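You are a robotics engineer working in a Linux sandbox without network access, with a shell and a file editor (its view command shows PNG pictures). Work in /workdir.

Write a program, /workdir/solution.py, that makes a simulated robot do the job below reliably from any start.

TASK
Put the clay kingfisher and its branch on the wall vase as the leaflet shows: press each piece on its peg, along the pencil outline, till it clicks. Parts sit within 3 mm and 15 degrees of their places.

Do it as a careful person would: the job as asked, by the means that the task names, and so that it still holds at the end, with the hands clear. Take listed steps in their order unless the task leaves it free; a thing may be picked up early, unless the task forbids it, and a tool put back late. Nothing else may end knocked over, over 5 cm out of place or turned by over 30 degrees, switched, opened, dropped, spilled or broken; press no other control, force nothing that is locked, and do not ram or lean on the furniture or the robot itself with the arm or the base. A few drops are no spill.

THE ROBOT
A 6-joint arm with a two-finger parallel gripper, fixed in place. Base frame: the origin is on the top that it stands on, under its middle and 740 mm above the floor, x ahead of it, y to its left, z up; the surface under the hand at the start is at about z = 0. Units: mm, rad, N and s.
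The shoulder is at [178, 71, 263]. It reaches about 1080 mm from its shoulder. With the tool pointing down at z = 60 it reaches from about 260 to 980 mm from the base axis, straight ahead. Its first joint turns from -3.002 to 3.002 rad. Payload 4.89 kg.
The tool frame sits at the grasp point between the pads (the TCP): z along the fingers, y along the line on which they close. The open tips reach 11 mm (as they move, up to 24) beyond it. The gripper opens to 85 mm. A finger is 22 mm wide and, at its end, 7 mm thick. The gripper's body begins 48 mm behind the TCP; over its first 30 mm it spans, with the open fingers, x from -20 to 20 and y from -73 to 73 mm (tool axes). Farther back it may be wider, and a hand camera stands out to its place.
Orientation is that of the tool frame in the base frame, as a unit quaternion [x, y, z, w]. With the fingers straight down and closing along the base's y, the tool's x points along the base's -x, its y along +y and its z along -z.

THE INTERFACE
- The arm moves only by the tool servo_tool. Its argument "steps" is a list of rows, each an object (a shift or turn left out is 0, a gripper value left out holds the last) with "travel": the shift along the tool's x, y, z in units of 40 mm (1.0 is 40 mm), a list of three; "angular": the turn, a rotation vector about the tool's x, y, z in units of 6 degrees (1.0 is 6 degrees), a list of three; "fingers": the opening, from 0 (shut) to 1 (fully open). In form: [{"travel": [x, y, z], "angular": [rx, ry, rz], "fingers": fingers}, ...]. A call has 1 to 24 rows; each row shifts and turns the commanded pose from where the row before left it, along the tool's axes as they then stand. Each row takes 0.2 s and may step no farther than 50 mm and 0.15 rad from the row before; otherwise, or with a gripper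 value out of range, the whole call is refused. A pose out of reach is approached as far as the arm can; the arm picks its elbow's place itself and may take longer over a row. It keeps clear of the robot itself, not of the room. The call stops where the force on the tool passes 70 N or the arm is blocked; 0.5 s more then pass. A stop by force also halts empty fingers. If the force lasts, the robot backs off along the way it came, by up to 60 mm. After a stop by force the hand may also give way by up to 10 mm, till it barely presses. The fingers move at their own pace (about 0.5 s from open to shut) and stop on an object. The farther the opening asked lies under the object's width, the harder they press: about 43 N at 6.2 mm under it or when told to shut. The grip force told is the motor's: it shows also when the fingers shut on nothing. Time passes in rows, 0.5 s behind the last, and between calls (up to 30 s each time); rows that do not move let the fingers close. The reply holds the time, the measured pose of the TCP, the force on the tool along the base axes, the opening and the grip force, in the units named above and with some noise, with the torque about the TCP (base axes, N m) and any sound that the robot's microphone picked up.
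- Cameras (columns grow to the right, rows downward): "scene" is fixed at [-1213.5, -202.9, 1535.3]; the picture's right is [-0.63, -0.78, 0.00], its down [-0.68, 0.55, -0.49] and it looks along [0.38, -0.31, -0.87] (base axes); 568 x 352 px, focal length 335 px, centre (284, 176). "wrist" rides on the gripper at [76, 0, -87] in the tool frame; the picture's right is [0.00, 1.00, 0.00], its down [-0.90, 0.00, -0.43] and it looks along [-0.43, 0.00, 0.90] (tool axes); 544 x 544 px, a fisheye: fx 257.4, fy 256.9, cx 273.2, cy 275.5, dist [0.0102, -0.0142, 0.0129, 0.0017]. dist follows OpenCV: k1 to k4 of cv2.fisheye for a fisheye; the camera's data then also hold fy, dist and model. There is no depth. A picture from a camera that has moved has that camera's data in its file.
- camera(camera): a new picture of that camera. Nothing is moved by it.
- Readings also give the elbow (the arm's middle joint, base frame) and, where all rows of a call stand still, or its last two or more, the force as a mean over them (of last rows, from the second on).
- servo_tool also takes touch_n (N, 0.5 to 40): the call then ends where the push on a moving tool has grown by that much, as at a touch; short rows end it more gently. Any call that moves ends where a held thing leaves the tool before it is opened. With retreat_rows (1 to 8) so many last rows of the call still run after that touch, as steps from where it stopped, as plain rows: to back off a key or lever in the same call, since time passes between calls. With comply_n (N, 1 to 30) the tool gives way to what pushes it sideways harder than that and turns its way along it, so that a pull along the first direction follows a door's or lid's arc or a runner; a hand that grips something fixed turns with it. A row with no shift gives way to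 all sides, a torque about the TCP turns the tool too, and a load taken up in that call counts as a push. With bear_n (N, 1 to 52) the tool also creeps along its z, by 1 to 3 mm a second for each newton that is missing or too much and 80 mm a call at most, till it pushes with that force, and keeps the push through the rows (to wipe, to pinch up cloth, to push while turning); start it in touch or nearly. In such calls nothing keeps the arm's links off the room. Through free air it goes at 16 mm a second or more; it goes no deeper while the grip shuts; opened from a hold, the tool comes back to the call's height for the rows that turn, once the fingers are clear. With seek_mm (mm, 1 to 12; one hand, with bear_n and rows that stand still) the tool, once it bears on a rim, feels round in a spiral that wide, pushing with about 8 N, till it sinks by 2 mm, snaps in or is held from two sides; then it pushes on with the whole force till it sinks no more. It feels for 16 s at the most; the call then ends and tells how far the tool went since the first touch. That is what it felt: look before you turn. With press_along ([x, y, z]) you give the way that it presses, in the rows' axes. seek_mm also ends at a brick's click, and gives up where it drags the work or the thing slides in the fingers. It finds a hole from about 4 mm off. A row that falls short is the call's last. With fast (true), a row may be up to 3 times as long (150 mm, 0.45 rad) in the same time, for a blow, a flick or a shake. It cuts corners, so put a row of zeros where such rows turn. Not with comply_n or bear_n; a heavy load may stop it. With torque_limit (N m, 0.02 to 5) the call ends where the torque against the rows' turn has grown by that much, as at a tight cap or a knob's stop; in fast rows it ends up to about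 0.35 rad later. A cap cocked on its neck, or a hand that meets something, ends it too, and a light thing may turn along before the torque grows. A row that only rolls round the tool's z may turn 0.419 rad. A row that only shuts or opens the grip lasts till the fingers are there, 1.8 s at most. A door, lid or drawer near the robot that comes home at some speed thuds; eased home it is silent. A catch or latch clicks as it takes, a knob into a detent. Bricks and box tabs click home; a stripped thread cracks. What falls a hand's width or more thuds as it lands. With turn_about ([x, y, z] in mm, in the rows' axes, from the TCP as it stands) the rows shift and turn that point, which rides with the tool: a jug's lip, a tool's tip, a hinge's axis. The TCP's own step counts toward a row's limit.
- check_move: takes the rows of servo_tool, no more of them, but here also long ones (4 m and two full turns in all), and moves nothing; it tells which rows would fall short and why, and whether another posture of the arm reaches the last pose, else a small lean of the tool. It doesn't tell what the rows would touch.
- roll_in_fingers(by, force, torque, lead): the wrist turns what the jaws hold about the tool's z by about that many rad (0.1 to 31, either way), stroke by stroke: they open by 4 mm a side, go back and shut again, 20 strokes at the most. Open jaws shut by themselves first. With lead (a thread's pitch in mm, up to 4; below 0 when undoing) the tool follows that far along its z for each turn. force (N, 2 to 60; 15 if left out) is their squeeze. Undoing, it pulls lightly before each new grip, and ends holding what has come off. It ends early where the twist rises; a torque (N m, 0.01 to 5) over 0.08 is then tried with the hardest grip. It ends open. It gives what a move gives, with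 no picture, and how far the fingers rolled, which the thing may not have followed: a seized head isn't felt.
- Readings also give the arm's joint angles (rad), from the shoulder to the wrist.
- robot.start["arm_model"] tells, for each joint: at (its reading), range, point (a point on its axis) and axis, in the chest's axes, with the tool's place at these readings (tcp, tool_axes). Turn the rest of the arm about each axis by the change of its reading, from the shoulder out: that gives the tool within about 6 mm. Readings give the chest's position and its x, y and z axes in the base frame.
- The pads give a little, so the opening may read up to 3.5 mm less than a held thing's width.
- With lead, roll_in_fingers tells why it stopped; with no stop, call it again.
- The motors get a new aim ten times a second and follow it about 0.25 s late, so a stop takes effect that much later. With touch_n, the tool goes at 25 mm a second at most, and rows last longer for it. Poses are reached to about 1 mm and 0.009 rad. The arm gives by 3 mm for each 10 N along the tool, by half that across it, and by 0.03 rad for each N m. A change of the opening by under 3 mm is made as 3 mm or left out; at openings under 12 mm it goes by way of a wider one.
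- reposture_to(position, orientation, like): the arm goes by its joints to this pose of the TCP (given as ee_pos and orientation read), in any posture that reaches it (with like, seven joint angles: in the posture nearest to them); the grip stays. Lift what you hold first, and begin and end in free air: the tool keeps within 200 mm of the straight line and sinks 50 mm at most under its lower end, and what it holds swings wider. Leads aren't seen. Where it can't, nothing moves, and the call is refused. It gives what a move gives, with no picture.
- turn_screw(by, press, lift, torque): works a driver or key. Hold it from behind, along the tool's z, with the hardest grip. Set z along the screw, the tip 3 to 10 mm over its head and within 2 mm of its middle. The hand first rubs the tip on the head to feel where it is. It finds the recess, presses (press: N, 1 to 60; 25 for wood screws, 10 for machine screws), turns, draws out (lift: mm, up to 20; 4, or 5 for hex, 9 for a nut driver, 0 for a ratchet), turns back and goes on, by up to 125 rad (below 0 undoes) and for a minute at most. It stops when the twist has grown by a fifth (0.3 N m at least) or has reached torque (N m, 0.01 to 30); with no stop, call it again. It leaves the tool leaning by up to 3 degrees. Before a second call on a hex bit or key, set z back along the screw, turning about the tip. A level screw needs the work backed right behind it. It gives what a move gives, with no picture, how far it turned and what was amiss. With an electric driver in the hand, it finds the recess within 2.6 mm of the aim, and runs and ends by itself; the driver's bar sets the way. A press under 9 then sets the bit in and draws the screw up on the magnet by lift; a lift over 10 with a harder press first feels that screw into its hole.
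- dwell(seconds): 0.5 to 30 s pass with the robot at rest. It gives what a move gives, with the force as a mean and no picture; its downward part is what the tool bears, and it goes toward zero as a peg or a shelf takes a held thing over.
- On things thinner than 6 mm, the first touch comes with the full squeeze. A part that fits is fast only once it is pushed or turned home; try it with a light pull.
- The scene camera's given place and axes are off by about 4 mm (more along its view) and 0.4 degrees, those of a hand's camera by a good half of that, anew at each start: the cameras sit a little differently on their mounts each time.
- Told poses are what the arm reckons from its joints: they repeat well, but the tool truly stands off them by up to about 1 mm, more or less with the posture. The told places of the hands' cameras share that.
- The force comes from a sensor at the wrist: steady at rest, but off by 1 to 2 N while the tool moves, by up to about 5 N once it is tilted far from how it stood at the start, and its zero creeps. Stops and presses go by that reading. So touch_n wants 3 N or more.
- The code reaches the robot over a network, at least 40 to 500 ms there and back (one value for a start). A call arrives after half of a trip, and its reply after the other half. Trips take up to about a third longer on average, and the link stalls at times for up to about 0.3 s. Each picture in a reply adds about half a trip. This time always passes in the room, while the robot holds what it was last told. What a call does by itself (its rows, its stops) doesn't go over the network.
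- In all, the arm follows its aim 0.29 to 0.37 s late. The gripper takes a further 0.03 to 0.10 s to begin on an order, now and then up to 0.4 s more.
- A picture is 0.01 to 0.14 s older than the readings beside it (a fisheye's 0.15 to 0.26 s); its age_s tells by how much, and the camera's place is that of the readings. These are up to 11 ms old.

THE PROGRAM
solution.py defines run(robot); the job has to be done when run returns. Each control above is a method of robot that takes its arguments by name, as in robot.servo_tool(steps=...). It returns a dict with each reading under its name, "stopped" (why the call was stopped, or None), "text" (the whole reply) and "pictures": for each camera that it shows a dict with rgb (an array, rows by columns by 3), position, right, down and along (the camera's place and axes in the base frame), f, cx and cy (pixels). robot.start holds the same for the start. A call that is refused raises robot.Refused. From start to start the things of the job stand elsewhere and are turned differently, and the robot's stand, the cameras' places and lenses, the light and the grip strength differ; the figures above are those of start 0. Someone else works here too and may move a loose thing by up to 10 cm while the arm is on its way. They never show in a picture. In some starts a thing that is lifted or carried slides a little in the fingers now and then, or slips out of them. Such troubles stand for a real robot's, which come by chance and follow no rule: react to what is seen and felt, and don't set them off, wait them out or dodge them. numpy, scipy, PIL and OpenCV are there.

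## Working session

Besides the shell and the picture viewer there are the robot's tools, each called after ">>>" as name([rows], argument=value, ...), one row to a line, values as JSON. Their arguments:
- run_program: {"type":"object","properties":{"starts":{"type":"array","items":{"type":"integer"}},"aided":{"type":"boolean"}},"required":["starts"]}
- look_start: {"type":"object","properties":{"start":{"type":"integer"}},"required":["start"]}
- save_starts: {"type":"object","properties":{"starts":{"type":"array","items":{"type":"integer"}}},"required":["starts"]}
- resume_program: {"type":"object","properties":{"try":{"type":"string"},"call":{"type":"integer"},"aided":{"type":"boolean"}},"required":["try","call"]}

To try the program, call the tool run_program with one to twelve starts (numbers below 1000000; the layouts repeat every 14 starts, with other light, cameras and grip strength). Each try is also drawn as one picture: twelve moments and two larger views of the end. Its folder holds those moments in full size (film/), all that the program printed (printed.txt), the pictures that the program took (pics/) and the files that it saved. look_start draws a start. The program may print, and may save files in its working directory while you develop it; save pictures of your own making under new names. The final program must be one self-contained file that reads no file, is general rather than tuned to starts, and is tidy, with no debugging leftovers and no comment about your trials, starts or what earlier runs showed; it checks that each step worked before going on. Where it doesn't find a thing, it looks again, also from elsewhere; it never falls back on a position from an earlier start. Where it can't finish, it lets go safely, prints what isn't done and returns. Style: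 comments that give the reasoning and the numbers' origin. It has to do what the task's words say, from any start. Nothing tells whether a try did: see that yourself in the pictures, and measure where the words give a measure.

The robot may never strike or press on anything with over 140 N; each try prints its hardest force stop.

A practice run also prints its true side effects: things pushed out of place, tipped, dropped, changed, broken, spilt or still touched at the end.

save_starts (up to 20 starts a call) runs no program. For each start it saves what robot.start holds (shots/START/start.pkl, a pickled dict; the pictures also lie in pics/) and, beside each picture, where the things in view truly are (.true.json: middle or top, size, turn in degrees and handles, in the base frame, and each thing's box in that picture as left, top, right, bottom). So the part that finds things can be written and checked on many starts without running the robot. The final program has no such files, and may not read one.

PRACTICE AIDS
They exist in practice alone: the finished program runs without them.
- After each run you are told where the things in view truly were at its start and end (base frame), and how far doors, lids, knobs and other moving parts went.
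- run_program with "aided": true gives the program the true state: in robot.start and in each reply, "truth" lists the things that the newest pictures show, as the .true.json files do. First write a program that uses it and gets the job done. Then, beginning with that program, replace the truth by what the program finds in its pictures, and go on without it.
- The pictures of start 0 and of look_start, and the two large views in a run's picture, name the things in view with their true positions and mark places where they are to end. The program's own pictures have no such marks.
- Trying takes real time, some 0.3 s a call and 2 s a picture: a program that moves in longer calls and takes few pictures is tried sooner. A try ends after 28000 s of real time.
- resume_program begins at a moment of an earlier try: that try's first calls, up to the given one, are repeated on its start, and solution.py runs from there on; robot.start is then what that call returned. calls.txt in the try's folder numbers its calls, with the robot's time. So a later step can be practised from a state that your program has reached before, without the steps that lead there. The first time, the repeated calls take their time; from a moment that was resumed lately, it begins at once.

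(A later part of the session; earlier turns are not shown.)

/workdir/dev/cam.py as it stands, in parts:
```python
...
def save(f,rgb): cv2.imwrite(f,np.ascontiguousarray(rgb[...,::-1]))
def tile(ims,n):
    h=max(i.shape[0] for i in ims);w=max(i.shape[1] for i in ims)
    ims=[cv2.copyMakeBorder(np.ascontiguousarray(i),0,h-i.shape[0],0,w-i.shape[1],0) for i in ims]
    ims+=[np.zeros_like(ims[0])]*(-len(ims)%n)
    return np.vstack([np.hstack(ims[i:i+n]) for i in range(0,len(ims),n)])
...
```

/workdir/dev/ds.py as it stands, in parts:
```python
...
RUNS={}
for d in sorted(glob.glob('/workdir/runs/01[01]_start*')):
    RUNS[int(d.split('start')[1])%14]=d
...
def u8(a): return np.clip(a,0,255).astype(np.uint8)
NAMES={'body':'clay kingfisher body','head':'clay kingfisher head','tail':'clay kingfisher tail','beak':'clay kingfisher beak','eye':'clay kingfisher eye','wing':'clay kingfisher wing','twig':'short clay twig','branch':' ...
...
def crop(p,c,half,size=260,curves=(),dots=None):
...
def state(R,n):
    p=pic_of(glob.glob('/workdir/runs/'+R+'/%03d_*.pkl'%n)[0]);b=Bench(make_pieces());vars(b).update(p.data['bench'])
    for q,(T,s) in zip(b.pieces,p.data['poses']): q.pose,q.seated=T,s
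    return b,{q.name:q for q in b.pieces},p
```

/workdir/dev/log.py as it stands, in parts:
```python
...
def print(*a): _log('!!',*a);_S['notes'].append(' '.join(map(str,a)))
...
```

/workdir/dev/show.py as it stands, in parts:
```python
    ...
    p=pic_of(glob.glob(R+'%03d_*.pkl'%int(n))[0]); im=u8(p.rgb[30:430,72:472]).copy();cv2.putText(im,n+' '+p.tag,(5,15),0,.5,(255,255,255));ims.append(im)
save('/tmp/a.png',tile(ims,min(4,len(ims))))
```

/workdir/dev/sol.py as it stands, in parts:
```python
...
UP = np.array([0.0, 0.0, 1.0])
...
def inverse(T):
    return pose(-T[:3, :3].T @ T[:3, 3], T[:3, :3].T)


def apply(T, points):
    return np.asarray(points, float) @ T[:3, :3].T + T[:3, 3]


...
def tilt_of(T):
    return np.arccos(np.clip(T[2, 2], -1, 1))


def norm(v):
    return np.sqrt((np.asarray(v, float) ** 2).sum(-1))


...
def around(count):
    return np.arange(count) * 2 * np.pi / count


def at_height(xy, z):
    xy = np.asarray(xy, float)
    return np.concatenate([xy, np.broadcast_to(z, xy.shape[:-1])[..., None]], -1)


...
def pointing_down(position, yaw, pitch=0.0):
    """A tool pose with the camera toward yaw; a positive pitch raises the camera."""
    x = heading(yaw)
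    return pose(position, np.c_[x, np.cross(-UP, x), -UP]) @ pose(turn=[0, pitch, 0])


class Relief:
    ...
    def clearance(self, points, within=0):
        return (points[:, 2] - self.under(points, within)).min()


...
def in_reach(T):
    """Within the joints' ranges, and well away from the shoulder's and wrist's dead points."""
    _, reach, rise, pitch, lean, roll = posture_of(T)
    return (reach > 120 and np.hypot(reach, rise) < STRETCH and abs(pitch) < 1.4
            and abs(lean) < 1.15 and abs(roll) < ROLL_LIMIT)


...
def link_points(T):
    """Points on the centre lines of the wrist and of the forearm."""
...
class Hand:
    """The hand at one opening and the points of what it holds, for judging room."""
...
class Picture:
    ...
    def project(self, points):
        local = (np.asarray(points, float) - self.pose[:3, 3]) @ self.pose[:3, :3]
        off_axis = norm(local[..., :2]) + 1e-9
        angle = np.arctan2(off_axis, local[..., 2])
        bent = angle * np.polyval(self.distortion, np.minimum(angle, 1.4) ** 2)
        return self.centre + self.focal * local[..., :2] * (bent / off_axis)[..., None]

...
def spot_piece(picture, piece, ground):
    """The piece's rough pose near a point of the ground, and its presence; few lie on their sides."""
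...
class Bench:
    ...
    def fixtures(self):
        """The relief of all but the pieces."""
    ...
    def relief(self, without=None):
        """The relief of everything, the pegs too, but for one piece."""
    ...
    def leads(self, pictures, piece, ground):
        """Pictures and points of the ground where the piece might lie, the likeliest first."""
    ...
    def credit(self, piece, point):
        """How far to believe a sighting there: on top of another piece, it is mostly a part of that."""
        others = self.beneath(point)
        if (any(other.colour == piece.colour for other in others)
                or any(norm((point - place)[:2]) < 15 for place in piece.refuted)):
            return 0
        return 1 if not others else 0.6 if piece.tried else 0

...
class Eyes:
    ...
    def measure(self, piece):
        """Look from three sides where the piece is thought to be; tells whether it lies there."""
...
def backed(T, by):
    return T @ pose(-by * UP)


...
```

>>> run_program(starts=[1,5,8,12], aided=true)

```text
start 1: the program ran to its end; ended at 4401 s after 2368 calls; force stops 20, the hardest at 81 N; side effects: none; picture: runs/016_start1/film.png
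truly, at the start (base frame, mm): terracotta wall vase middle [696.0, -244.0, 26.0], turned -42.0 degrees; clay kingfisher body middle [365.0, -177.0, 15.0], turned 115.0 degrees; clay kingfisher tail middle [506.0, -140.0, 18.0], turned -1.0 degrees; clay kingfisher head middle [494.0, 90.0, 20.0], turned 21.0 degrees; clay kingfisher beak middle [486.0, -46.0, 18.0], turned -75.0 degrees; clay kingfisher wing middle [632.0, 62.0, 16.0], turned -8.0 degrees; clay kingfisher eye middle [403.0, 17.0, 18.0], turned 140.0 degrees; long clay branch middle [817.0, -519.0, 18.0], turned -33.0 degrees; green clay leaf middle [847.0, -595.0, 18.0], turned 56.0 degrees; yellow clay leaf middle [705.0, -574.0, 6.0], turned 148.0 degrees; clay fish middle [591.0, -7.0, 18.0], turned 91.0 degrees; pink clay flower middle [516.0, -412.0, 6.0], turned -80.0 degrees; pink clay flower middle [738.0, -485.0, 18.0], turned 179.0 degrees; pink clay flower middle [881.0, -476.0, 18.0], turned -85.0 degrees; bird ware board middle [506.0, -46.0, 6.0], turned -45.0 degrees
truly, at the end (base frame, mm): terracotta wall vase middle [534.0, -268.0, 26.0], turned -28.0 degrees; clay kingfisher body middle [501.0, -275.0, 54.0], turned -29.0 degrees; clay kingfisher tail middle [464.0, -326.0, 52.0], turned -28.0 degrees; clay kingfisher head middle [533.0, -226.0, 54.0], turned -28.0 degrees; clay kingfisher beak middle [581.0, -255.0, 52.0], turned -28.0 degrees; clay kingfisher wing middle [497.0, -272.0, 63.0], turned -27.0 degrees; clay kingfisher eye middle [542.0, -229.0, 63.0], turned 120.0 degrees; long clay branch middle [550.0, -312.0, 52.0], turned -29.0 degrees; short clay twig middle [512.0, -338.0, 52.0], turned -28.0 degrees; green clay leaf middle [558.0, -281.0, 52.0],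 turned -27.0 degrees; yellow clay leaf middle [562.0, -338.0, 52.0], turned -28.0 degrees; clay fish middle [490.0, -367.0, 52.0], turned -28.0 degrees; pink clay flower middle [443.0, -301.0, 52.0], turned -101.0 degrees; pink clay flower middle [544.0, -370.0, 52.0], turned 44.0 degrees; bird ware board middle [490.0, -2.0, 6.0], turned -49.0 degrees; foliage ware board middle [893.0, -443.0, 6.0], turned -46.0 degrees
NOT SEATED ['head', 'beak', 'eye', 'wing', 'twig', 'green leaf', 'left flower'] t 4400.5 cpu 312 pics 467 seeks ['tail', 'green leaf', 'branch'] ["head: the jaws didn't close on it as they should", "branch: it wasn't found", 'green leaf: the fingers met something', 'lower flower: it has slid in the fingers', "head: it wasn't found", "beak: the arm didn't arrive (stopped in row 12: the held thi"]

start 5: the program ran to its end; ended at 2543 s after 1417 calls; force stops 0; side effects: none; picture: runs/016_start5/film.png
truly, at the start (base frame, mm): terracotta wall vase middle [713.0, -264.0, 26.0], turned -45.0 degrees; clay kingfisher body middle [501.0, 82.0, 20.0], turned -112.0 degrees; clay kingfisher tail middle [393.0, -167.0, 18.0], turned 175.0 degrees; clay kingfisher head middle [432.0, -7.0, 20.0], turned -50.0 degrees; clay kingfisher beak middle [487.0, -61.0, 18.0], turned -77.0 degrees; clay kingfisher wing middle [535.0, -188.0, 18.0], turned -18.0 degrees; clay kingfisher eye middle [360.0, -63.0, 18.0], turned -88.0 degrees; long clay branch middle [944.0, -551.0, 18.0], turned -23.0 degrees; short clay twig middle [584.0, -573.0, 6.0], turned 90.0 degrees; green clay leaf middle [848.0, -588.0, 18.0], turned -17.0 degrees; yellow clay leaf middle [794.0, -460.0, 18.0], turned 11.0 degrees; clay fish middle [606.0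, -142.0, 18.0], turned 1.0 degrees; pink clay flower middle [582.0, -464.0, 6.0], turned 28.0 degrees; pink clay flower middle [809.0, -369.0, 18.0], turned 24.0 degrees; pink clay flower middle [863.0, -416.0, 18.0], turned 32.0 degrees; bird ware board middle [507.0, -62.0, 6.0], turned -47.0 degrees
truly, at the end (base frame, mm): terracotta wall vase middle [711.0, -263.0, 26.0], turned -45.0 degrees; clay kingfisher body middle [678.0, -260.0, 54.0], turned -45.0 degrees; clay kingfisher tail middle [628.0, -298.0, 52.0], turned -44.0 degrees; clay kingfisher head middle [723.0, -222.0, 54.0], turned -45.0 degrees; clay kingfisher beak middle [760.0, -263.0, 52.0], turned -45.0 degrees; clay kingfisher wing middle [694.0, -249.0, 66.0], turned -32.0 degrees; clay kingfisher eye middle [730.0, -227.0, 63.0], turned 122.0 degrees; long clay branch middle [714.0, -309.0, 52.0], turned -45.0 degrees; short clay twig middle [670.0, -324.0, 52.0], turned -44.0 degrees; green clay leaf middle [731.0, -282.0, 52.0], turned -45.0 degrees; yellow clay leaf middle [718.0, -338.0, 52.0], turned -45.0 degrees; clay fish middle [641.0, -345.0, 52.0], turned -45.0 degrees; pink clay flower middle [615.0, -267.0, 52.0], turned 99.0 degrees; pink clay flower middle [762.0, -297.0, 52.0], turned 26.0 degrees; pink clay flower middle [690.0, -363.0, 52.0], turned 171.0 degrees; kingfisher leaflet middle [894.0, -60.0, 133.0], turned -45.0 degrees
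NOT SEATED ['wing'] t 2542.3 cpu 153 pics 275 seeks None ["wing: it wasn't found", "wing: it wasn't found", "wing: it wasn't found", 'Not on the vase: wing']

start 8: the program ran to its end; ended at 1639 s after 994 calls; force stops 0; side effects: none; picture: runs/016_start8/film.png
truly, at the start (base frame, mm): terracotta wall vase middle [603.0, -425.0, 26.0], turned -45.0 degrees; clay kingfisher body middle [347.0, -406.0, 19.0], turned 173.0 degrees; clay kingfisher tail middle [397.0, -323.0, 18.0], turned -156.0 degrees; clay kingfisher head middle [528.0, -282.0, 20.0], turned -131.0 degrees; clay kingfisher beak middle [380.0, -222.0, 18.0], turned -75.0 degrees; clay kingfisher wing middle [487.0, -88.0, 18.0], turned 50.0 degrees; clay kingfisher eye middle [308.0, -499.0, 6.0], turned -121.0 degrees; long clay branch middle [414.0, -587.0, 6.0], turned -83.0 degrees; short clay twig middle [658.0, -645.0, 18.0], turned 13.0 degrees; green clay leaf middle [774.0, -477.0, 18.0], turned 161.0 degrees; yellow clay leaf middle [459.0, -673.0, 6.0], turned -110.0 degrees; clay fish middle [330.0, -141.0, 18.0], turned -19.0 degrees; pink clay flower middle [540.0, -630.0, 6.0], turned 178.0 degrees; pink clay flower middle [617.0, -757.0, 6.0], turned -98.0 degrees; pink clay flower middle [799.0, -735.0, 18.0], turned -24.0 degrees; kingfisher leaflet middle [788.0, -237.0, 133.0], turned -45.0 degrees
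truly, at the end (base frame, mm): terracotta wall vase middle [595.0, -416.0, 26.0], turned -45.0 degrees; clay kingfisher body middle [562.0, -412.0, 54.0], turned -45.0 degrees; clay kingfisher tail middle [511.0, -451.0, 52.0], turned -46.0 degrees; clay kingfisher head middle [607.0, -375.0, 54.0], turned -45.0 degrees; clay kingfisher beak middle [644.0, -416.0, 52.0], turned -46.0 degrees; clay kingfisher wing middle [559.0, -409.0, 63.0], turned -45.0 degrees; clay kingfisher eye middle [614.0, -380.0, 63.0], turned 67.0 degrees; long clay branch middle [597.0, -462.0, 52.0], turned -45.0 degrees; short clay twig middle [554.0, -476.0, 52.0], turned -45.0 degrees; green clay leaf middle [614.0, -435.0, 52.0], turned -45.0 degrees; yellow clay leaf middle [602.0, -491.0, 52.0], turned -44.0 degrees; clay fish middle [524.0, -498.0, 52.0], turned -45.0 degrees; pink clay flower middle [574.0, -515.0, 52.0], turned 98.0 degrees; pink clay flower middle [499.0, -420.0, 52.0], turned 26.0 degrees; pink clay flower middle [646.0, -451.0, 52.0], turned -45.0 degrees; foliage ware board middle [803.0, -626.0, 6.0], turned -45.0 degrees
NOT SEATED [] t 1639.1 cpu 95 pics 157 seeks ['body'] ['All pieces have clicked home.']

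start 12: the program ran to its end; ended at 2627 s after 1551 calls; force stops 19, the hardest at 136 N; side effects: none; picture: runs/016_start12/film.png
truly, at the start (base frame, mm): terracotta wall vase middle [498.0, -452.0, 26.0], turned -45.0 degrees; clay kingfisher body middle [182.0, -410.0, 8.0], turned -132.0 degrees; clay kingfisher tail middle [211.0, -200.0, 18.0], turned -4.0 degrees; clay kingfisher head middle [407.0, -324.0, 20.0], turned -94.0 degrees; clay kingfisher beak middle [274.0, -258.0, 18.0], turned -75.0 degrees; clay kingfisher wing middle [286.0, -383.0, 18.0], turned -114.0 degrees; clay kingfisher eye middle [332.0, -128.0, 18.0], turned -126.0 degrees; long clay branch middle [793.0, -635.0, 18.0], turned 82.0 degrees; short clay twig middle [437.0, -731.0, 6.0], turned -26.0 degrees; green clay leaf middle [564.0, -748.0, 18.0], turned 80.0 degrees; yellow clay leaf middle [532.0, -872.0, 6.0], turned 35.0 degrees; clay fish middle [319.0, -633.0, 6.0], turned 150.0 degrees; pink clay flower middle [692.0, -487.0, 18.0], turned -166.0 degrees; bird ware board middle [293.0, -258.0, 6.0], turned -45.0 degrees; kingfisher leaflet middle [675.0, -258.0, 133.0], turned -44.0 degrees
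truly, at the end (base frame, mm): terracotta wall vase middle [322.0, -562.0, 32.0], turned 11.0 degrees; clay kingfisher body middle [301.0, -589.0, 60.0], turned 11.0 degrees; clay kingfisher tail middle [305.0, -652.0, 55.0], turned 12.0 degrees; clay kingfisher head middle [295.0, -531.0, 63.0], turned 12.0 degrees; clay kingfisher beak middle [351.0, -523.0, 60.0], turned 10.0 degrees; clay kingfisher wing middle [297.0, -589.0, 69.0], turned 11.0 degrees; clay kingfisher eye middle [287.0, -531.0, 72.0], turned -73.0 degrees; long clay branch middle [362.0, -587.0, 57.0], turned 11.0 degrees; short clay twig middle [350.0, -631.0, 55.0], turned 11.0 degrees; green clay leaf middle [333.0, -588.0, 61.0], turned 80.0 degrees; yellow clay leaf middle [389.0, -599.0, 56.0], turned 11.0 degrees; clay fish middle [351.0, -667.0, 54.0], turned 10.0 degrees; pink clay flower middle [394.0, -636.0, 55.0], turned 12.0 degrees; pink clay flower middle [867.0, -459.0, 6.0], turned -157.0 degrees; pink clay flower middle [272.0, -645.0, 55.0], turned 157.0 degrees; bird ware board middle [293.0, -258.0, 6.0], turned -45.0 degrees
NOT SEATED ['eye', 'green leaf', 'upper flower'] t 2626.7 cpu 252 pics 257 seeks None ["head: the arm didn't arrive (stopped in row 9: the held thin", "green leaf: it wasn't found", 'left flower: the fingers met something', 'left flower: the fingers met something', 'left flower: the fingers met something', 'left flower: the fingers met something']
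```

```bash
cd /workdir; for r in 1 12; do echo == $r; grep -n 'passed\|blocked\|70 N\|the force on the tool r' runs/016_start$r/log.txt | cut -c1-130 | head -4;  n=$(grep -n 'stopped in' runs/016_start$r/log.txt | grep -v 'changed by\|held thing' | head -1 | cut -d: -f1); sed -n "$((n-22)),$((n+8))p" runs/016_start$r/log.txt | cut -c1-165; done
```

```text
== 1
2437:      4221.6 10  [ 462.9 -357.    72.6] F [ 2.  1. -2.] gap 12.4  stopped in row 10: the force on the tool passed its limit a
2439:!! twig: the arm didn't arrive (stopped in row 10: the force on the tool passed its limit at 76 N (the readings are from afte
2466:      4269.6 9  [ 482.5 -323.    74.6] F [-1.  0.  5.] gap 86.0  stopped in row 9: the force on the tool passed its limit at 
2468:!! green leaf: the arm didn't arrive (stopped in row 9: the force on the tool passed its limit at 79 N (the readings are from
      511.0 2  [ 501.2 -211.    62.1] F [0. 1. 0.] gap 34.8  
      514.2 11  [ 505.5 -140.1   63.8] F [ 0.  0. -0.] gap 34.8  
      516.2 5  [ 503.4 -139.9   51.2] F [ 0.  0. -0.] gap 34.8  
      517.8 3  [ 504.9 -139.6   51.3] F [0. 0. 0.] gap 34.8  
      519.4 3  [ 504.9 -139.7   51.3] F [0. 0. 0.] gap 34.8  
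      521.0 3  [ 503.4 -139.9   51. ] F [0. 0. 0.] gap 34.8  
      523.3 6 {'touch_n': 8} [ 504.2 -140.3   38.1] F [1. 0. 0.] gap 34.8  
      525.2 2  [ 504.2 -140.3   38.2] F [0. 0. 0.] gap 20.8  
  took width 20.7 gap 20.8 hold 0.54 tilt 0 held [ 5.1  0.1 26.2] [-135. -119.   -0.]
      527.2 5  [ 503.9 -140.3   58. ] F [0. 1. 0.] gap 20.8  
line_up tail
      530.6 11  [ 580.8 -308.4  101.8] F [ 0.  0. -0.] gap 20.8  
    pic 52 False
  inhand 0.3970014321734207 [0.87 0.83 0.41 0.21 0.54] [-0.1  0.4  0. ] [ 0.  0. -0.]
  vase [-0.1 -0.8  0. ] [ 0.  0. -0.] 0.88
      533.6 7  [ 610.5 -284.1   87.5] F [ 0.  0. -0.] gap 20.8  
      535.6 5 {'touch_n': 6} [ 610.6 -284.4   79.6] F [0. 0. 0.] gap 20.8  
      537.2 3  [ 609.8 -283.4   79.3] F [0. 0. 0.] gap 20.8  
      538.8 3  [ 610.9 -283.9   79.7] F [-1. -1.  0.] gap 20.8  
      540.5 3  [ 610.2 -282.9   79.4] F [-0. -0.  0.] gap 20.8  
      542.1 3  [ 611.1 -283.6   79.3] F [0. 0. 0.] gap 20.8  
      544.0 7 {'touch_n': 4} [ 610.8 -283.8   75.8] F [ 0.  0. -0.] gap 20.8  stopped in row 5: the force on the tool changed by as much as was aske
      546.9 6 {'bear_n': 20, 'seek_mm': 4} [ 609.7 -284.4   72. ] F [0. 0. 2.] gap 20.8 ['the tool went since the first touch: [-0.8, -0.2, -1.1]', 'heard: snap'] st
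  push 20 {'seek_mm': 4} [ 0.2 -0.5  3.3] [-0.  0. -0.] -> [-0.1 -1.1 -0.3] [ 1. -0. -0.] 3
      548.5 2  [ 609.7 -284.4   72. ] F [0. 0. 0.] gap 24.4  
      550.9 7  [ 609.4 -284.4   99.5] F [0. 0. 0.] gap 24.4  
mount beak
locate beak
measure beak
      552.7 2  [ 609.4 -284.4   99.4] F [0. 0. 0.] gap 85.2  
      556.5 11  [ 445.7 -109.8   81.5] F [0. 0. 0.] gap 85.2  
== 12
1575:      2518.5 19  [ 302.5 -528.7   91.8] F [-2. -1.  2.] gap 12.5 ['heard: pop'] stopped in row 17: the force on the tool pass
1577:!! eye: the arm didn't arrive (stopped in row 17: the force on the tool passed its limit at 103 N (the readings are from afte
1582:      2524.2 6  [ 296.3 -527.8   90.7] F [ 3. -1.  5.] gap 12.5  stopped in row 5: the force on the tool passed its limit at 
1584:!! eye: the arm didn't arrive (stopped in row 5: the force on the tool passed its limit at 85 N (the readings are from after 
locate eye
measure eye
      2488.0 9  [ 591.2 -414.4  128.4] F [ 0. -0.  0.] gap 85.1  
    pic 253 False
      2491.7 7  [ 556.4 -477.1  109.5] F [ 0. -0.  0.] gap 85.1  
    pic 254 False
      2494.7 7  [ 529.8 -378.8  109.7] F [ 0. -1.  0.] gap 85.1  
    pic 255 False
  merit 0.71 [0.5, 0.34, 0.36]
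  located [ 517.4 -416.6   64. ] tilt 0 yaw 93 ('err', array([ 0.4, -0.6,  1. ]), 0, -144.0)
move_to_better_place eye
      2499.7 2  [ 529.9 -378.9  109.6] F [ 0. -1.  0.] gap 25.9  
      2504.8 21  [ 517.1 -416.3  108.6] F [1. 0. 0.] gap 25.9  
      2506.7 5  [ 517.2 -416.4   97.9] F [ 0. -0.  0.] gap 25.9  
      2508.2 3  [ 517.4 -416.7   96.7] F [0. 0. 0.] gap 25.9  
      2510.3 6 {'touch_n': 8} [ 518.  -416.7   84.3] F [ 0. -0.  1.] gap 25.9  
      2511.8 2  [ 517.7 -416.6   84.4] F [-2.  1.  1.] gap 12.5  
  took width 11.9 gap 12.5 hold 0.95 tilt 0 held [-0.2  0.  26.4] [174. -47.   0.]
      2513.6 4  [ 517.8 -416.7  104.2] F [  0.  -1. -10.] gap 12.5  
    pic 256 False
  inhand 1.0108944699555185 [0.8  0.41 0.62 0.42 0.57] [ 0.5 -0.9 -0.1] [-1.  0.  0.]
lay_down eye
      2518.5 19  [ 302.5 -528.7   91.8] F [-2. -1.  2.] gap 12.5 ['heard: pop'] stopped in row 17: the force on the tool passed its limit at 103 N (th
      posture [ -1.38 461.41  69.29   0.01   0.02  -0.31] [-1.381, 0.515, 0.0, 1.929, 2.459, 1.552, -0.307]
!! eye: the arm didn't arrive (stopped in row 17: the force on the tool passed its limit at 103 N (the readings are from after the stop); the commanded pose is now t
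recover eye
      2520.2 4  [ 304.1 -528.1   92.4] F [-3. -2. -0.] gap 12.5  
      2522.3 6  [ 305.4 -526.9  114.3] F [0. 0. 0.] gap 12.5  
lay_down eye
      2524.2 6  [ 296.3 -527.8   90.7] F [ 3. -1.  5.] gap 12.5  stopped in row 5: the force on the tool passed its limit at 85 N (the 
      posture [ -1.4  461.91  70.12  -0.01   0.03  -0.34] [-1.398, 0.515, 0.0, 1.929, 2.438, 1.538, -0.342]
```

```bash
cd /workdir && awk '/^inspect/{on=1} on' runs/016_start12/log.txt | grep -v '^      \|^locate\|^measure\|^line_up' | head -14 | cut -c1-130; W=120 dev/lg 016_start12 'eye' | head -22; echo; W=120 dev/lg 016_start12 'green' | head -12;  W=120 dev/lg 016_start12 'left' | head -32 | grep -v 'merit\|recover'
```

```text
inspect 
    pic 201 False
    pic 202 False
mount green leaf
    pic 203 False
    pic 204 False
    pic 205 False
    pic 206 False
    pic 207 False
    pic 208 False
    pic 209 False
    pic 210 False
    pic 211 False
    pic 212 False
  merit 0.69 [0.8, 0.78, 0.8]
  located [ 331.6 -128.1   18. ] tilt 0 yaw 157 ('err', array([-0.4, -0.1,  0. ]), 0, -126.0)
  took width 11.9 gap 12.5 hold 0.75 tilt 0 held [ 0.3 -0.  26.1] [-127. -127.    1.]
DROP eye [-244.   86.   70.]
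!! eye: the arm didn't arrive (DROP)
recover eye
  merit 0.63 [0.83, 0.63, 0.78]
  located [ 342.9 -146.1   18. ] tilt 0 yaw -60 ('err', array([-1.1, -0.1,  0. ]), 0, -126.0)
  took width 11.9 gap 12.5 hold 0.75 tilt 0 held [-0.4 -0.  25.9] [-127. -127.   -0.]
  inhand 1.6628161438541094 [0.81 0.82 0.56 0.39 0.51] [0.1 0.9 0.2] [-5. -0.  0.]
  vase [-0.2  0.2  0. ] [ 0.  0. -0.] 0.85
  push 20  [-0.  -0.1  0.5] [ 0. -0. -0.] -> [-0.2  0.2 -0.8] [-0. -0.  0.] 5
  merit 0.71 [0.5, 0.34, 0.36]
  located [ 517.4 -416.6   64. ] tilt 0 yaw 93 ('err', array([ 0.4, -0.6,  1. ]), 0, -144.0)
move_to_better_place eye
  took width 11.9 gap 12.5 hold 0.95 tilt 0 held [-0.2  0.  26.4] [174. -47.   0.]
  inhand 1.0108944699555185 [0.8  0.41 0.62 0.42 0.57] [ 0.5 -0.9 -0.1] [-1.  0.  0.]
lay_down eye
!! eye: the arm didn't arrive (stopped in row 17: the force on the tool passed its limit at 103 N (the readings are from
recover eye
lay_down eye
!! eye: the arm didn't arrive (stopped in row 5: the force on the tool passed its limit at 85 N (the readings are from a

  merit 0.84 [0.79, 0.8, 0.77]
  located [ 562.8 -748.    18. ] tilt 0 yaw 80 ('err', array([-1.3, -0. ,  0. ]), 0, 80.0)
  took width 17.7 gap 17.9 hold 0.75 tilt 0 held [-0.   0.  26.2] [164.  73.  -1.]
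DROP green leaf [  1. -29. 103.]
!! green leaf: the arm didn't arrive (DROP)
recover green leaf
!! green leaf: it wasn't found
!! green leaf: it wasn't found
  located [ 691.6 -487.3   18. ] tilt 0 yaw 121 ('err', array([-0.6,  0.2,  0. ]), 0, -166.0)
  took width 23.7 gap 23.7 hold 0.75 tilt 0 held [-0.4  0.5 25.6] [-28. 178.  -1.]
DROP left flower [-12. -50. 106.]
!! left flower: the arm didn't arrive (DROP)
  located [ 507.4 -488.4   59.1] tilt 49 yaw 156 ('err', array([-0.1, -0.2,  0.1]), 49, -140.0)
move_to_better_place left flower
!! left flower: the fingers met something
  located [ 506.8 -488.3   59. ] tilt 48 yaw -49 ('err', array([ 0.1, -0.7,  0.3]), 48, -140.0)
move_to_better_place left flower
!! left flower: the fingers met something
  located [ 507.1 -488.4   59. ] tilt 48 yaw 158 ('err', array([-0.4, -0.2,  0. ]), 48, -139.0)
move_to_better_place left flower
!! left flower: the fingers met something
  located [ 506.8 -488.5   58.9] tilt 45 yaw 160 ('err', array([-0.7,  0.7, -0.2]), 45, -137.0)
move_to_better_place left flower
!! left flower: the fingers met something
  located [ 508.1 -489.1   58.9] tilt 48 yaw 164 ('err', array([-0.5,  0. , -0.1]), 45, -129.0)
move_to_better_place left flower
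!! left flower: the fingers met something
```

```bash
cd /workdir && grep '^!!\|^DROP\|^inspect\|^find_vase\|^drag' runs/016_start1/log.txt | grep -v 'arrive (DROP' | cut -c1-75 | uniq -c | head -48; echo; grep '^!!\|^DROP\|^inspect\|^find_vase\|^drag' runs/016_start12/log.txt | grep -v 'arrive (DROP' | cut -c1-75 | uniq -c | head -26
```

```text
      1 find_vase 
      1 DROP body [-203. -200.   49.]
      1 !! head: the jaws didn't close on it as they should
      1 DROP head [-167.   45.   79.]
      1 DROP tail [-161.  -68.   72.]
      1 DROP beak [-89.  36.  93.]
      1 DROP eye [-12.  40. 100.]
      1 !! eye: it slipped out of the fingers
      2 drag_clear eye
      1 DROP wing [-153.   34.   83.]
      1 DROP twig [ -30. -164.   90.]
      1 DROP branch [ 33. -31.  95.]
      1 !! branch: it slipped out of the fingers
      1 !! branch: it wasn't found
      1 DROP yellow leaf [ 62. -48.  87.]
      1 !! yellow leaf: it slipped out of the fingers
      1 DROP green leaf [ 18.  -8. 102.]
      1 !! green leaf: it slipped out of the fingers
      1 drag_clear green leaf
      1 !! green leaf: the fingers met something
      1 DROP left flower [-21. -86. 101.]
      1 DROP lower flower [ 69. -87. 101.]
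      1 !! lower flower: it slipped out of the fingers
      1 !! lower flower: it has slid in the fingers
      1 DROP upper flower [52. 15. 99.]
      1 DROP fish [-18. -28. 107.]
      1 drag_clear fish
      2 inspect 
      1 drag_clear head
      1 !! head: it wasn't found
      1 !! beak: the arm didn't arrive (stopped in row 12: the held thing left the 
      2 drag_clear beak
      1 !! beak: it wasn't found
      1 find_vase 
      1 !! wing: the arm didn't arrive (out of reach)
      1 !! wing: the arm didn't arrive (stopped in row 13: the held thing left the 
      1 !! wing: it wasn't found
      5 !! twig: the fingers met something
      1 !! twig: the arm didn't arrive (stopped in row 10: the force on the tool pa
      1 !! green leaf: the arm didn't arrive (stopped in row 9: the force on the to
      1 !! green leaf: the arm didn't arrive (stopped in row 15: the force on the t
     17 !! green leaf: the arm didn't arrive (stopped in row 6: the force on the to
      1 !! Giving up: the green leaf can't be put down
      1 !! Not on the vase: head, beak, eye, wing, twig, green leaf, left flower

      1 find_vase 
      1 DROP body [ -56. -146.   79.]
      1 DROP head [-105.   39.   82.]
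      1 !! head: the arm didn't arrive (stopped in row 9: the held thing left the t
      1 DROP beak [-224.  -26.   68.]
      1 DROP eye [-244.   86.   70.]
      1 DROP branch [ 176. -112.   75.]
      1 DROP yellow leaf [ 61. -48.  87.]
      1 !! yellow leaf: it slipped out of the fingers
      1 DROP green leaf [  1. -29. 103.]
      1 !! green leaf: it wasn't found
      1 DROP left flower [-12. -50. 106.]
      5 !! left flower: the fingers met something
      1 DROP lower flower [ 95. -96. 101.]
      1 drag_clear upper flower
      1 !! upper flower: the fingers can't get at it
      1 DROP fish [  50. -101.  101.]
      1 inspect 
      1 !! green leaf: it wasn't found
      2 !! left flower: the fingers met something
      1 drag_clear upper flower
      1 !! upper flower: the fingers can't get at it
      1 inspect 
      1 !! eye: the arm didn't arrive (stopped in row 17: the force on the tool pas
      1 !! eye: the arm didn't arrive (stopped in row 5: the force on the tool pass
      1 !! eye: the arm didn't arrive (stopped in row 4: the force on the tool pass
```

```bash
cd /workdir; cat > /tmp/s.py <<'E'
from ds import *
ims=[]
def first(R,pat,k=0): return int(os.path.basename(sorted(glob.glob('/workdir/runs/'+R+'/*'+pat+'*.pkl'))[k])[:3])
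for R,pat in (('016_start12','green-leaf-locate'),('016_start5','wing-locate'),('016_start1','branch-locate'),('016_start1','inspect'),('016_start1','eye-locate'),('016_start1','green-leaf-locate'),('016_start1','fish-locate'),('016_start12','left-flower-locate')):
    n=first(R,pat);b,P,p=state(R,n);print(R,pat,n,end=';')
    im=crop(p,apply(b.vase,[0,-25,52]),95,390,[np.vstack([apply(q.pose,at_height(q.outline[::3],8)) for q in b.pieces if q.seated])]);cv2.putText(im,'%s %d'%(pat,n),(5,15),0,.5,(255,255,255));ims.append(im)
save('/tmp/a.png',tile(ims,4))
E
dev/py /tmp/s.py; echo; grep -h -B7 'slipped out' runs/015*/log.txt | grep -v '^    pic' | cut -c1-100 | grep -B3 '^!!'
```

```text
016_start12 green-leaf-locate 120;016_start5 wing-locate 72;016_start1 branch-locate 107;016_start1 inspect 253;016_start1 eye-locate 65;016_start1 green-leaf-locate 161;016_start1 fish-locate 238;016_start12 left-flower-locate 154;
line_up branch
      718.3 14  [ 441.1 -591.8   87. ] F [-0. -1. -0.] gap 0.0  
      721.8 13  [ 460.7 -486.6  101.7] F [-0. -1.  0.] gap 0.0  
!! branch: it slipped out of the fingers
--
      posture [ -1.22 473.54  21.89   0.     0.     1.31] [-1.218, 0.628, 0.0, 1.906, 2.538, 1.571, 
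line_up head
      271.1 11  [ 546.9 -379.6   98.8] F [ 1. -0.  0.] gap 0.0  
!! head: it slipped out of the fingers
--
      posture [ -0.3  189.55  34.44  -0.     0.     0.06] [-0.304, 0.222, 0.0, 2.672, 2.892, 1.567, 
line_up body
      141.0 22  [ 601.8 -253.9   99.3] F [ 0.  0. -0.] gap 0.0  
!! body: it slipped out of the fingers
```

View /tmp/a.png

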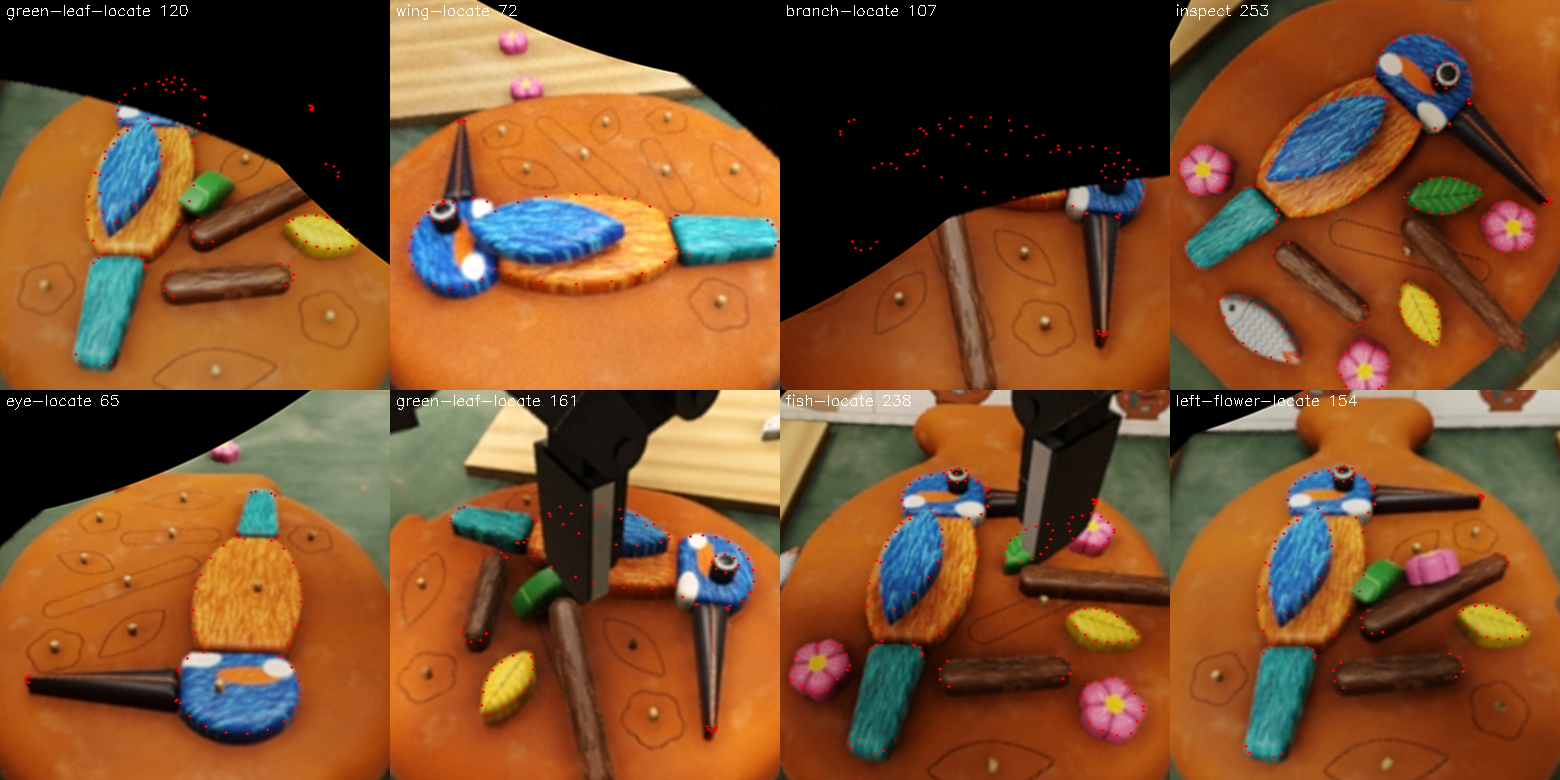

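```bash
cd /workdir && for a in "12 green" "5 wing" "1 branch"; do set -- $a; echo "== $a"; awk -v P="$2" '/^mount/{on=($0~P)} on' runs/016_start$1/log.txt | grep -v '^      ' | sed -n '/^recover/,/found/p' | head -70 | sed 's/ False//; s/    pic //' | tr '\n' ' ' | cut -c1-520; echo; done; awk '/^inspect/{on=1} on' runs/016_start1/log.txt | grep -v '^      \|^locate\|^measure\|^line_up\|pic' | head -24 | cut -c1-130
```

```text
== 12 green
recover green leaf mount green leaf locate green leaf 120 121 122 123 124 125 126 127 128 129 130 131 132 133 134 135 136 137 138 139 140 141 142 143 144 145 146 147 148 149 150 !! green leaf: it wasn't found 

== 5 wing
recover wing mount wing locate wing 72 73 74 measure wing 75 76 77 78 79 80 81 82 83 84 85 86 87 88 89 measure wing 90 91 92 93 94 95 96 97 98 99 100 101 102 103 !! wing: it wasn't found 

== 1 branch
recover branch mount branch locate branch 107 108 measure branch 109 110 111   merit 0.41 [0.5, 0.55, 0.6] 112   merit 0.40 [0.51, 0.55, 0.6, 0.59] 113 114 115 116 117 118 119 120 measure branch 121 122 123 124 125 126 127 128 129 130 131 132 133 134 135 136 137 138 139 140 141 142 143 !! branch: it wasn't found 

inspect 
mount branch
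  merit 0.55 [0.42, 0.58, 0.57]
  merit 0.55 [0.43, 0.57, 0.58, 0.61]
  located [ 725.9 -303.9   52. ] tilt 0 yaw -75 ('err', array([-0.2, -0.1,  0. ]), 0, -75.0)
move_to_better_place branch
  took width 11.4 gap 12.0 hold 1.00 tilt 1 held [-27.6   0.1  25.1] [174.  45.   1.]
  inhand 0.3432027962167801 [0.52 0.43 0.19 0.17 0.18] [ 0.3  0.1 -0. ] [-0.  0. -0.]
lay_down branch
mount branch
  merit 0.76 [0.92, 0.91, 0.91]
  located [ 483.2 -350.6    6. ] tilt 0 yaw -69 ('err', array([-0.9,  0.2,  0. ]), 0, -69.0)
  took width 12.3 gap 12.8 hold 0.75 tilt 0 held [-0.1 -0.  26.4] [-45. 174.  -0.]
  inhand 0.20727556324142576 [0.61 0.43 0.54 0.36 0.29] [ 0.   0.2 -0. ] [ 0.  0. -0.]
  vase [0.4 0.5 0. ] [ 0.  0. -0.] 0.97
  push 20 {'seek_mm': 4} [-0.3  0.6  3.4] [ 0.  0. -0.] -> [-5.6  0.2  2.8] [-1. -0. -0.] 13
  inhand 0.6357963340849421 [0.62 0.28 0.46 0.38 0.34] [-0.5 -0.4  0. ] [-0.  0.  0.]
press_home branch
  push 36  False -> False 14
inspect 
mount head
  merit 0.76 [0.88, 0.87, 0.29]
  located [ 703.3 -203.3   52. ] tilt 0 yaw -43 ('err', array([-0.1, -0.3, -2. ]), 0, -43.0)
move_to_better_place head
```

```bash
cd /workdir && awk '/^inspect/{on=1} on' runs/016_start1/log.txt | grep -B12 -A16 -m1 "seek_mm" | cut -c1-330 | grep -v '^    pic'; ls runs/016_start1/*inspect*; grep -A7 '^drag_clear \(eye\|green\|fish\)' runs/016_start1/log.txt | grep 'drag\|touch_n\|bear_n' | sed 's/, .press_along.*}//' | cut -c1-100;  W=100 dev/lg 016_start1 'eye|green|fish' | grep 'located\|drag' | head -20
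```

```text
      2910.8 2  [ 482.3 -349.5   26.4] F [ 1. -0.  0.] gap 12.8  
  took width 12.3 gap 12.8 hold 0.75 tilt 0 held [-0.1 -0.  26.4] [-45. 174.  -0.]
      2912.6 4  [ 482.  -349.5   46. ] F [ 1. -0.  0.] gap 12.8  
line_up branch
      2916.4 14  [ 737.6 -299.   101.9] F [ 1. -0. -0.] gap 12.8  
  inhand 0.20727556324142576 [0.61 0.43 0.54 0.36 0.29] [ 0.   0.2 -0. ] [ 0.  0. -0.]
  vase [0.4 0.5 0. ] [ 0.  0. -0.] 0.97
      2919.5 7  [ 698.7 -291.2   88.2] F [ 1. -0.  1.] gap 12.8  
      2921.1 3  [ 699.4 -290.4   86.3] F [ 1. -0.  0.] gap 12.8  
      2923.1 5 {'touch_n': 6} [ 699.3 -290.2   79.8] F [ 1. -1.  0.] gap 12.8  
      2925.2 7 {'touch_n': 4} [ 699.3 -290.    76.1] F [ 1. -0.  1.] gap 12.8  stopped in row 6: the force on the tool changed by as much as was aske
      2942.8 6 {'bear_n': 20, 'seek_mm': 4} [ 695.3 -286.    75.5] F [7. 7. 8.] gap 12.8 ['the tool went since the first touch: [-4.2, 3.9, -0.6]'] 
      2944.6 4  [ 695.4 -286.1   75.5] F [4. 5. 5.] gap 12.8  
      2946.4 4  [ 695.4 -286.    75.5] F [3. 2. 2.] gap 12.8  
      2948.2 4  [ 695.4 -286.    75.5] F [3. 2. 3.] gap 12.8  
  push 20 {'seek_mm': 4} [-0.3  0.6  3.4] [ 0.  0. -0.] -> [-5.6  0.2  2.8] [-1. -0. -0.] 13
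  inhand 0.6357963340849421 [0.62 0.28 0.46 0.38 0.34] [-0.5 -0.4  0. ] [-0.  0.  0.]
      2950.8 2  [ 695.4 -286.1   75.7] F [ 1. -1.  1.] gap 16.0  
      2953.2 7  [ 695.  -286.   102.6] F [ 1. -0. -0.] gap 16.0  
press_home branch
      2954.9 2  [ 695.  -286.1  102.5] F [ 1. -0. -0.] gap 0.0  
      2956.9 5  [ 694.9 -285.9   93.4] F [ 1. -0.  0.] gap 0.0  
      2959.5 8 {'touch_n': 4} [ 695.7 -286.5   82.8] F [1. 0. 2.] gap 0.0  
      2961.7 6 {'bear_n': 36} [ 695.9 -286.6   81.4] F [-9.  6. 36.] gap 0.0 ['heard: snap'] 
      2963.5 4  [ 695.8 -286.5   81.4] F [ 2. -1. 15.] gap 0.0  
      2965.3 4  [ 695.8 -286.5   81.5] F [ 2. -0.  7.] gap 0.0  
      2967.1 4  [ 695.6 -285.9   81.6] F [ 1. -2.  3.] gap 0.0  
runs/016_start1/253_inspect.pkl
runs/016_start1/254_inspect.pkl
runs/016_start1/273_inspect.pkl
runs/016_start1/274_inspect.pkl
drag_clear eye
      753.3 14 {'touch_n': 3} [760.1 -85.5  38.4] F [ 0. -0.  1.] gap 0.0  stopped in row 10: the fo
      757.1 14 {'bear_n': 7 [717.3 -98.2  24.1] F [-1.  1.  4.] gap 0.0  
drag_clear eye
      794.6 14 {'touch_n': 3} [744.5 -85.3  35.5] F [-0. -0.  1.] gap 0.0  stopped in row 10: the fo
      798.4 14 {'bear_n': 7 [ 707.9 -107.4   35.3] F [3. 2. 6.] gap 0.0  
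drag_clear green leaf
      1743.5 14 {'touch_n': 3} [ 671.5 -278.7   90. ] F [0. 0. 1.] gap 0.0  stopped in row 8: the fo
      1746.0 7 {'bear_n': 7 [ 685.1 -292.9   87.1] F [-2.  1.  6.] gap 0.0  
drag_clear fish
      2648.9 14 {'touch_n': 3} [ 606.9 -152.6   35.2] F [ 1. -0.  1.] gap 0.0  stopped in row 13: th
      2654.3 22 {'bear_n': 7 [ 676.5 -113.    35.1] F [-2. -2.  7.] gap 0.0  
  located [403.8  17.1  18. ] tilt 0 yaw 140 ('err', array([-0.2,  0.1,  0. ]), 0, 140.0)
  located [756.2 -86.6   8.4] tilt 48 yaw 22 ('err', array([-1.8, -0.6,  1.4]), 123, 23.0)
drag_clear eye
  located [742.4 -86.9   6. ] tilt 0 yaw -11 ('err', array([-0.6, -0.9,  0. ]), 0, 171.0)
drag_clear eye
  located [ 707.2 -107.6    6. ] tilt 0 yaw -60 ('err', array([-0.8, -0.6,  0. ]), 0, 171.0)
  located [ 486.9 -352.6    6. ] tilt 0 yaw -124 ('err', array([-1.1, -0.6,  0. ]), 0, 8.0)
  located [ 846.8 -595.8   18. ] tilt 0 yaw 56 ('err', array([-0.4, -0.8,  0. ]), 0, 56.0)
  located [ 501.7 -339.5    6. ] tilt 0 yaw 91 ('err', array([-0.4, -0.6,  0. ]), 0, 92.0)
  located [ 673.9 -280.2   55.7] tilt 99 yaw 96 ('err', array([-1.1, -0.2, -0.1]), 99, 96.0)
drag_clear green leaf
  located [ 681.6 -278.1   53.9] tilt 154 yaw 126 ('err', array([-0.3, -0.1, -0.1]), 155, 125.0)
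  located [ 680.1 -276.3   52. ] tilt 180 yaw 124 ('err', array([ 0.2, -0.2,  0. ]), 180, 125.0)
  located [ 500.5 -338.2    6. ] tilt 180 yaw -151 ('err', array([-0.5, -0. ,  0. ]), 180, -150.0)
  located [ 501.8 -341.2    8.8] tilt 91 yaw -130 ('err', array([-0.2, -0.2, -0.3]), 90, -130.0)
  located [ 501.9 -347.6    6. ] tilt 0 yaw -41 ('err', array([-0.1, -0.5,  0. ]), 0, -41.0)
  located [591.   -6.9  18. ] tilt 0 yaw 90 ('err', array([0.2, 0.3, 0. ]), 0, 90.0)
  located [ 609.  -150.1   10.1] tilt 17 yaw 18 ('err', array([-0.7,  0.8,  4.1]), 0, 21.0)
drag_clear fish
  located [ 668.2 -120.8    6. ] tilt 0 yaw 21 ('err', array([-0.5,  0.1,  0. ]), 0, 21.0)
```

```bash
cd /workdir && cat > /tmp/s.py <<'E'
from ds import *
for R,nm,ns in (('016_start12','green leaf',(120,121,122,123,155,201,202)),('016_start5','wing',(72,73,74,75,76))):
  for n in ns:
    b,P,p=state(R,n);pc=P[nm];pc.pose=None;pc.tried=[1];t=[t for t in p.truth if t['name']==NAMES[nm]]
    if not t: continue
    c=np.array(t[0]['centre']);L=b.leads([p],pc,b.fixtures());o=[]
    for i,(pic,pt) in enumerate(L[:10]):
        if norm((pt-c)[:2])<35:
            T,pl=spot_piece(p,pc,pt);m=apply(T,pc.middle);o.append((i,(pt-c).round(),b.credit(pc,pt),round(pl,2),(m-c).round(),b.credit(pc,m)))
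    print(n,p.project(c).round(),t[0]['tilt'],len(L),*o)
E
dev/py /tmp/s.py | sed 's/array//g' | cut -c1-260
```

```text
120 [153.  43.] 90 18 (0, ([ -1.,   4., -10.]), 1, 0.08, ([-8.,  0., -1.]), 1)
121 [ 50. 200.] 90 18
122 [173. 312.] 90 18
123 [294. 398.] 90 13
155 [274. 118.] 90 15 (0, ([ -7.,   1., -10.]), 1, 0.46, ([-1., -0., -1.]), 1)
201 [274. 171.] 87 17 (0, ([ -5.,  -2., -10.]), 1, 0.27, ([-1., -1., -1.]), 1)
202 [340. 288.] 87 15 (0, ([ -0.,  -3., -10.]), 1, 0.24, ([-2., -1., -4.]), 1)
72 [103. 217.] 10 1 (0, ([20., 21., -9.]), 0, 0.54, ([ 1., -2., -3.]), 0.6)
73 [291. 391.] 10 1 (0, ([-17.,  -8.,  -9.]), 0.6, 0.2, ([ 5.,  1., -3.]), 0.6)
74 [433. 288.] 10 1 (0, ([16.,  9., -9.]), 0.6, 0.46, ([ 2.,  2., -3.]), 0.6)
75 [267. 156.] 10 1 (0, ([27., 15., -9.]), 0, 0.8, ([-0.,  0., -3.]), 0.6)
76 [540. 177.] 10 1
```

```bash
cd /workdir && cat > /tmp/s.py <<'E'
from ds import *
R='016_start12';f=sorted(glob.glob('/workdir/runs/'+R+'/*upper-flower-measure.pkl'))[2];b,P,p=state(R,int(os.path.basename(f)[:3])+1)
pc=P['upper flower'];print(pc.centre,tilt_of(pc.pose),apply(inverse(b.vase),at_height(b.top,0)).round()[:,:2].tolist())
rel=b.relief(without=pc)
h=Hand(34)
for pitch in np.radians([8,15,-15,30,-30]):
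  for yaw in around(20):
    T=backed(pointing_down(pc.centre-0*UP,yaw,pitch),23)
    if in_reach(T): print('%.0f %.0f'%(np.degrees(pitch),np.degrees(yaw)),np.clip([rel.clearance(apply(T,h.rest),9)-3,rel.clearance(link_points(T),55)-70,rel.clearance(link_points(T),30)-45],-999,999).astype(int),end=' | ')
  print()
E
dev/py /tmp/s.py; ls runs/016_start12 | grep -v pkl; ls runs/016_start12/film | head -20 | tr '\n' ' '
```

```text
[ 866.29759633 -459.62796363    6.00007655] 6.532897475361312e-06 [[-800.0, -414.0], [600.0, -411.0], [599.0, 364.0], [-801.0, 361.0]]
8 0 [-162  -51   33] | 8 18 [-151  -35   49] | 8 36 [-147  -28   56] | 8 270 [-136  -74  -45] | 8 288 [-141  -77  -34] | 8 306 [-126  -79  -17] | 8 342 [-176  -66   18] | 
15 0 [-162  -28   56] | 15 18 [-153   -2   82] | 15 36 [-136   13   98] | 15 252 [-999 -999  -55] | 15 270 [-171 -999  -63] | 15 288 [-171 -999  -64] | 15 306 [-161  -97  -36] | 15 342 [-185  -57   27] | 
-15 72 [-999 -999  -55] | -15 90 [-999 -999  -63] | -15 108 [-184 -999  -64] | -15 126 [-170  -97  -36] | -15 144 [-177  -90   -5] | -15 162 [-185  -57   27] | -15 180 [-162  -28   56] | -15 198 [-153   -2   82] | -15 216 [-136   13   98] | 
30 0 [-164   -4   80] | 30 18 [-142   46  119] | 30 36 [-112   81  136] | 30 252 [-999 -999 -999] | 30 270 [-999 -999 -999] | 30 288 [-999 -999 -115] | 30 306 [-192 -147 -101] | 30 342 [-196  -64   20] | 
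-30 72 [-999 -999 -999] | -30 90 [-999 -999 -999] | -30 108 [-999 -999 -115] | -30 126 [-205 -147 -101] | -30 144 [-215 -126  -41] | -30 162 [-196  -64   20] | -30 180 [-164   -4   80] | -30 198 [-142   46  119] | -30 216 [-112   81  136] | 
calls.txt
film
film.png
log.txt
pics
printed.txt
solution.py
00_0s.png 01_46s.png 02_140s.png 03_221s.png 04_436s.png 05_672s.png 06_919s.png 07_1131s.png 08_1548s.png 09_1910s.png 10_2472s.png 11_2627s.png 
```

>>> look_start(start=12)

```text
time_s: 0.0
ee_pos: [350.1, -369.0, 320.2]
orientation: [-0.001, 1.0, -0.001, 0.0]
wrist_force: [0.0, 0.0, 0.0]
torque: [0.0, 0.0, 0.0]
finger_gap: 85.1
finger_force: 0.0
joint angles: [-1.194, -0.051, 0.0, 1.946, 1.897, 1.573, -1.196]
elbow: [59.1, 22.9, 687.1]
chest position: [0.1, 0.1, 263.1]
chest axes: [[1.0, 0.0, 0.0], [0.0, 1.0, 0.0], [0.0, 0.0, 1.0]]
pictures: runs/017_start12/pics/000_scene.png, runs/017_start12/pics/000_wrist.png
```

```bash
cd /workdir && cat > /tmp/s.py <<'E'
from ds import *
R='016_start12';fs=sorted(glob.glob('/workdir/runs/'+R+'/*upper-flower-measure.pkl'))[:3]
ims=[]
for f in fs:
    b,P,p=state(R,int(os.path.basename(f)[:3]));im=u8(p.rgb*1.3).copy()
    C=np.array([[210,0,0],[210,156,262],[210,193,0],[210,0,0],[-210,0,0],[-210,156,262],[210,156,262]],float)
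    pts=np.vstack([np.linspace(a,c,20) for a,c in zip(C,C[1:])])
    for q in p.project(apply(b.leaflet,pts)): cv2.circle(im,tuple(int(v) for v in q),1,(255,0,0),-1)
    ims.append(im)
sc=cv2.imread('/workdir/runs/017_start12/pics/000_scene.png')[...,::-1];print(sc.shape)
save('/tmp/a.png',tile(ims,3))
E
dev/py /tmp/s.py
```

```text
(352, 568, 3)
```

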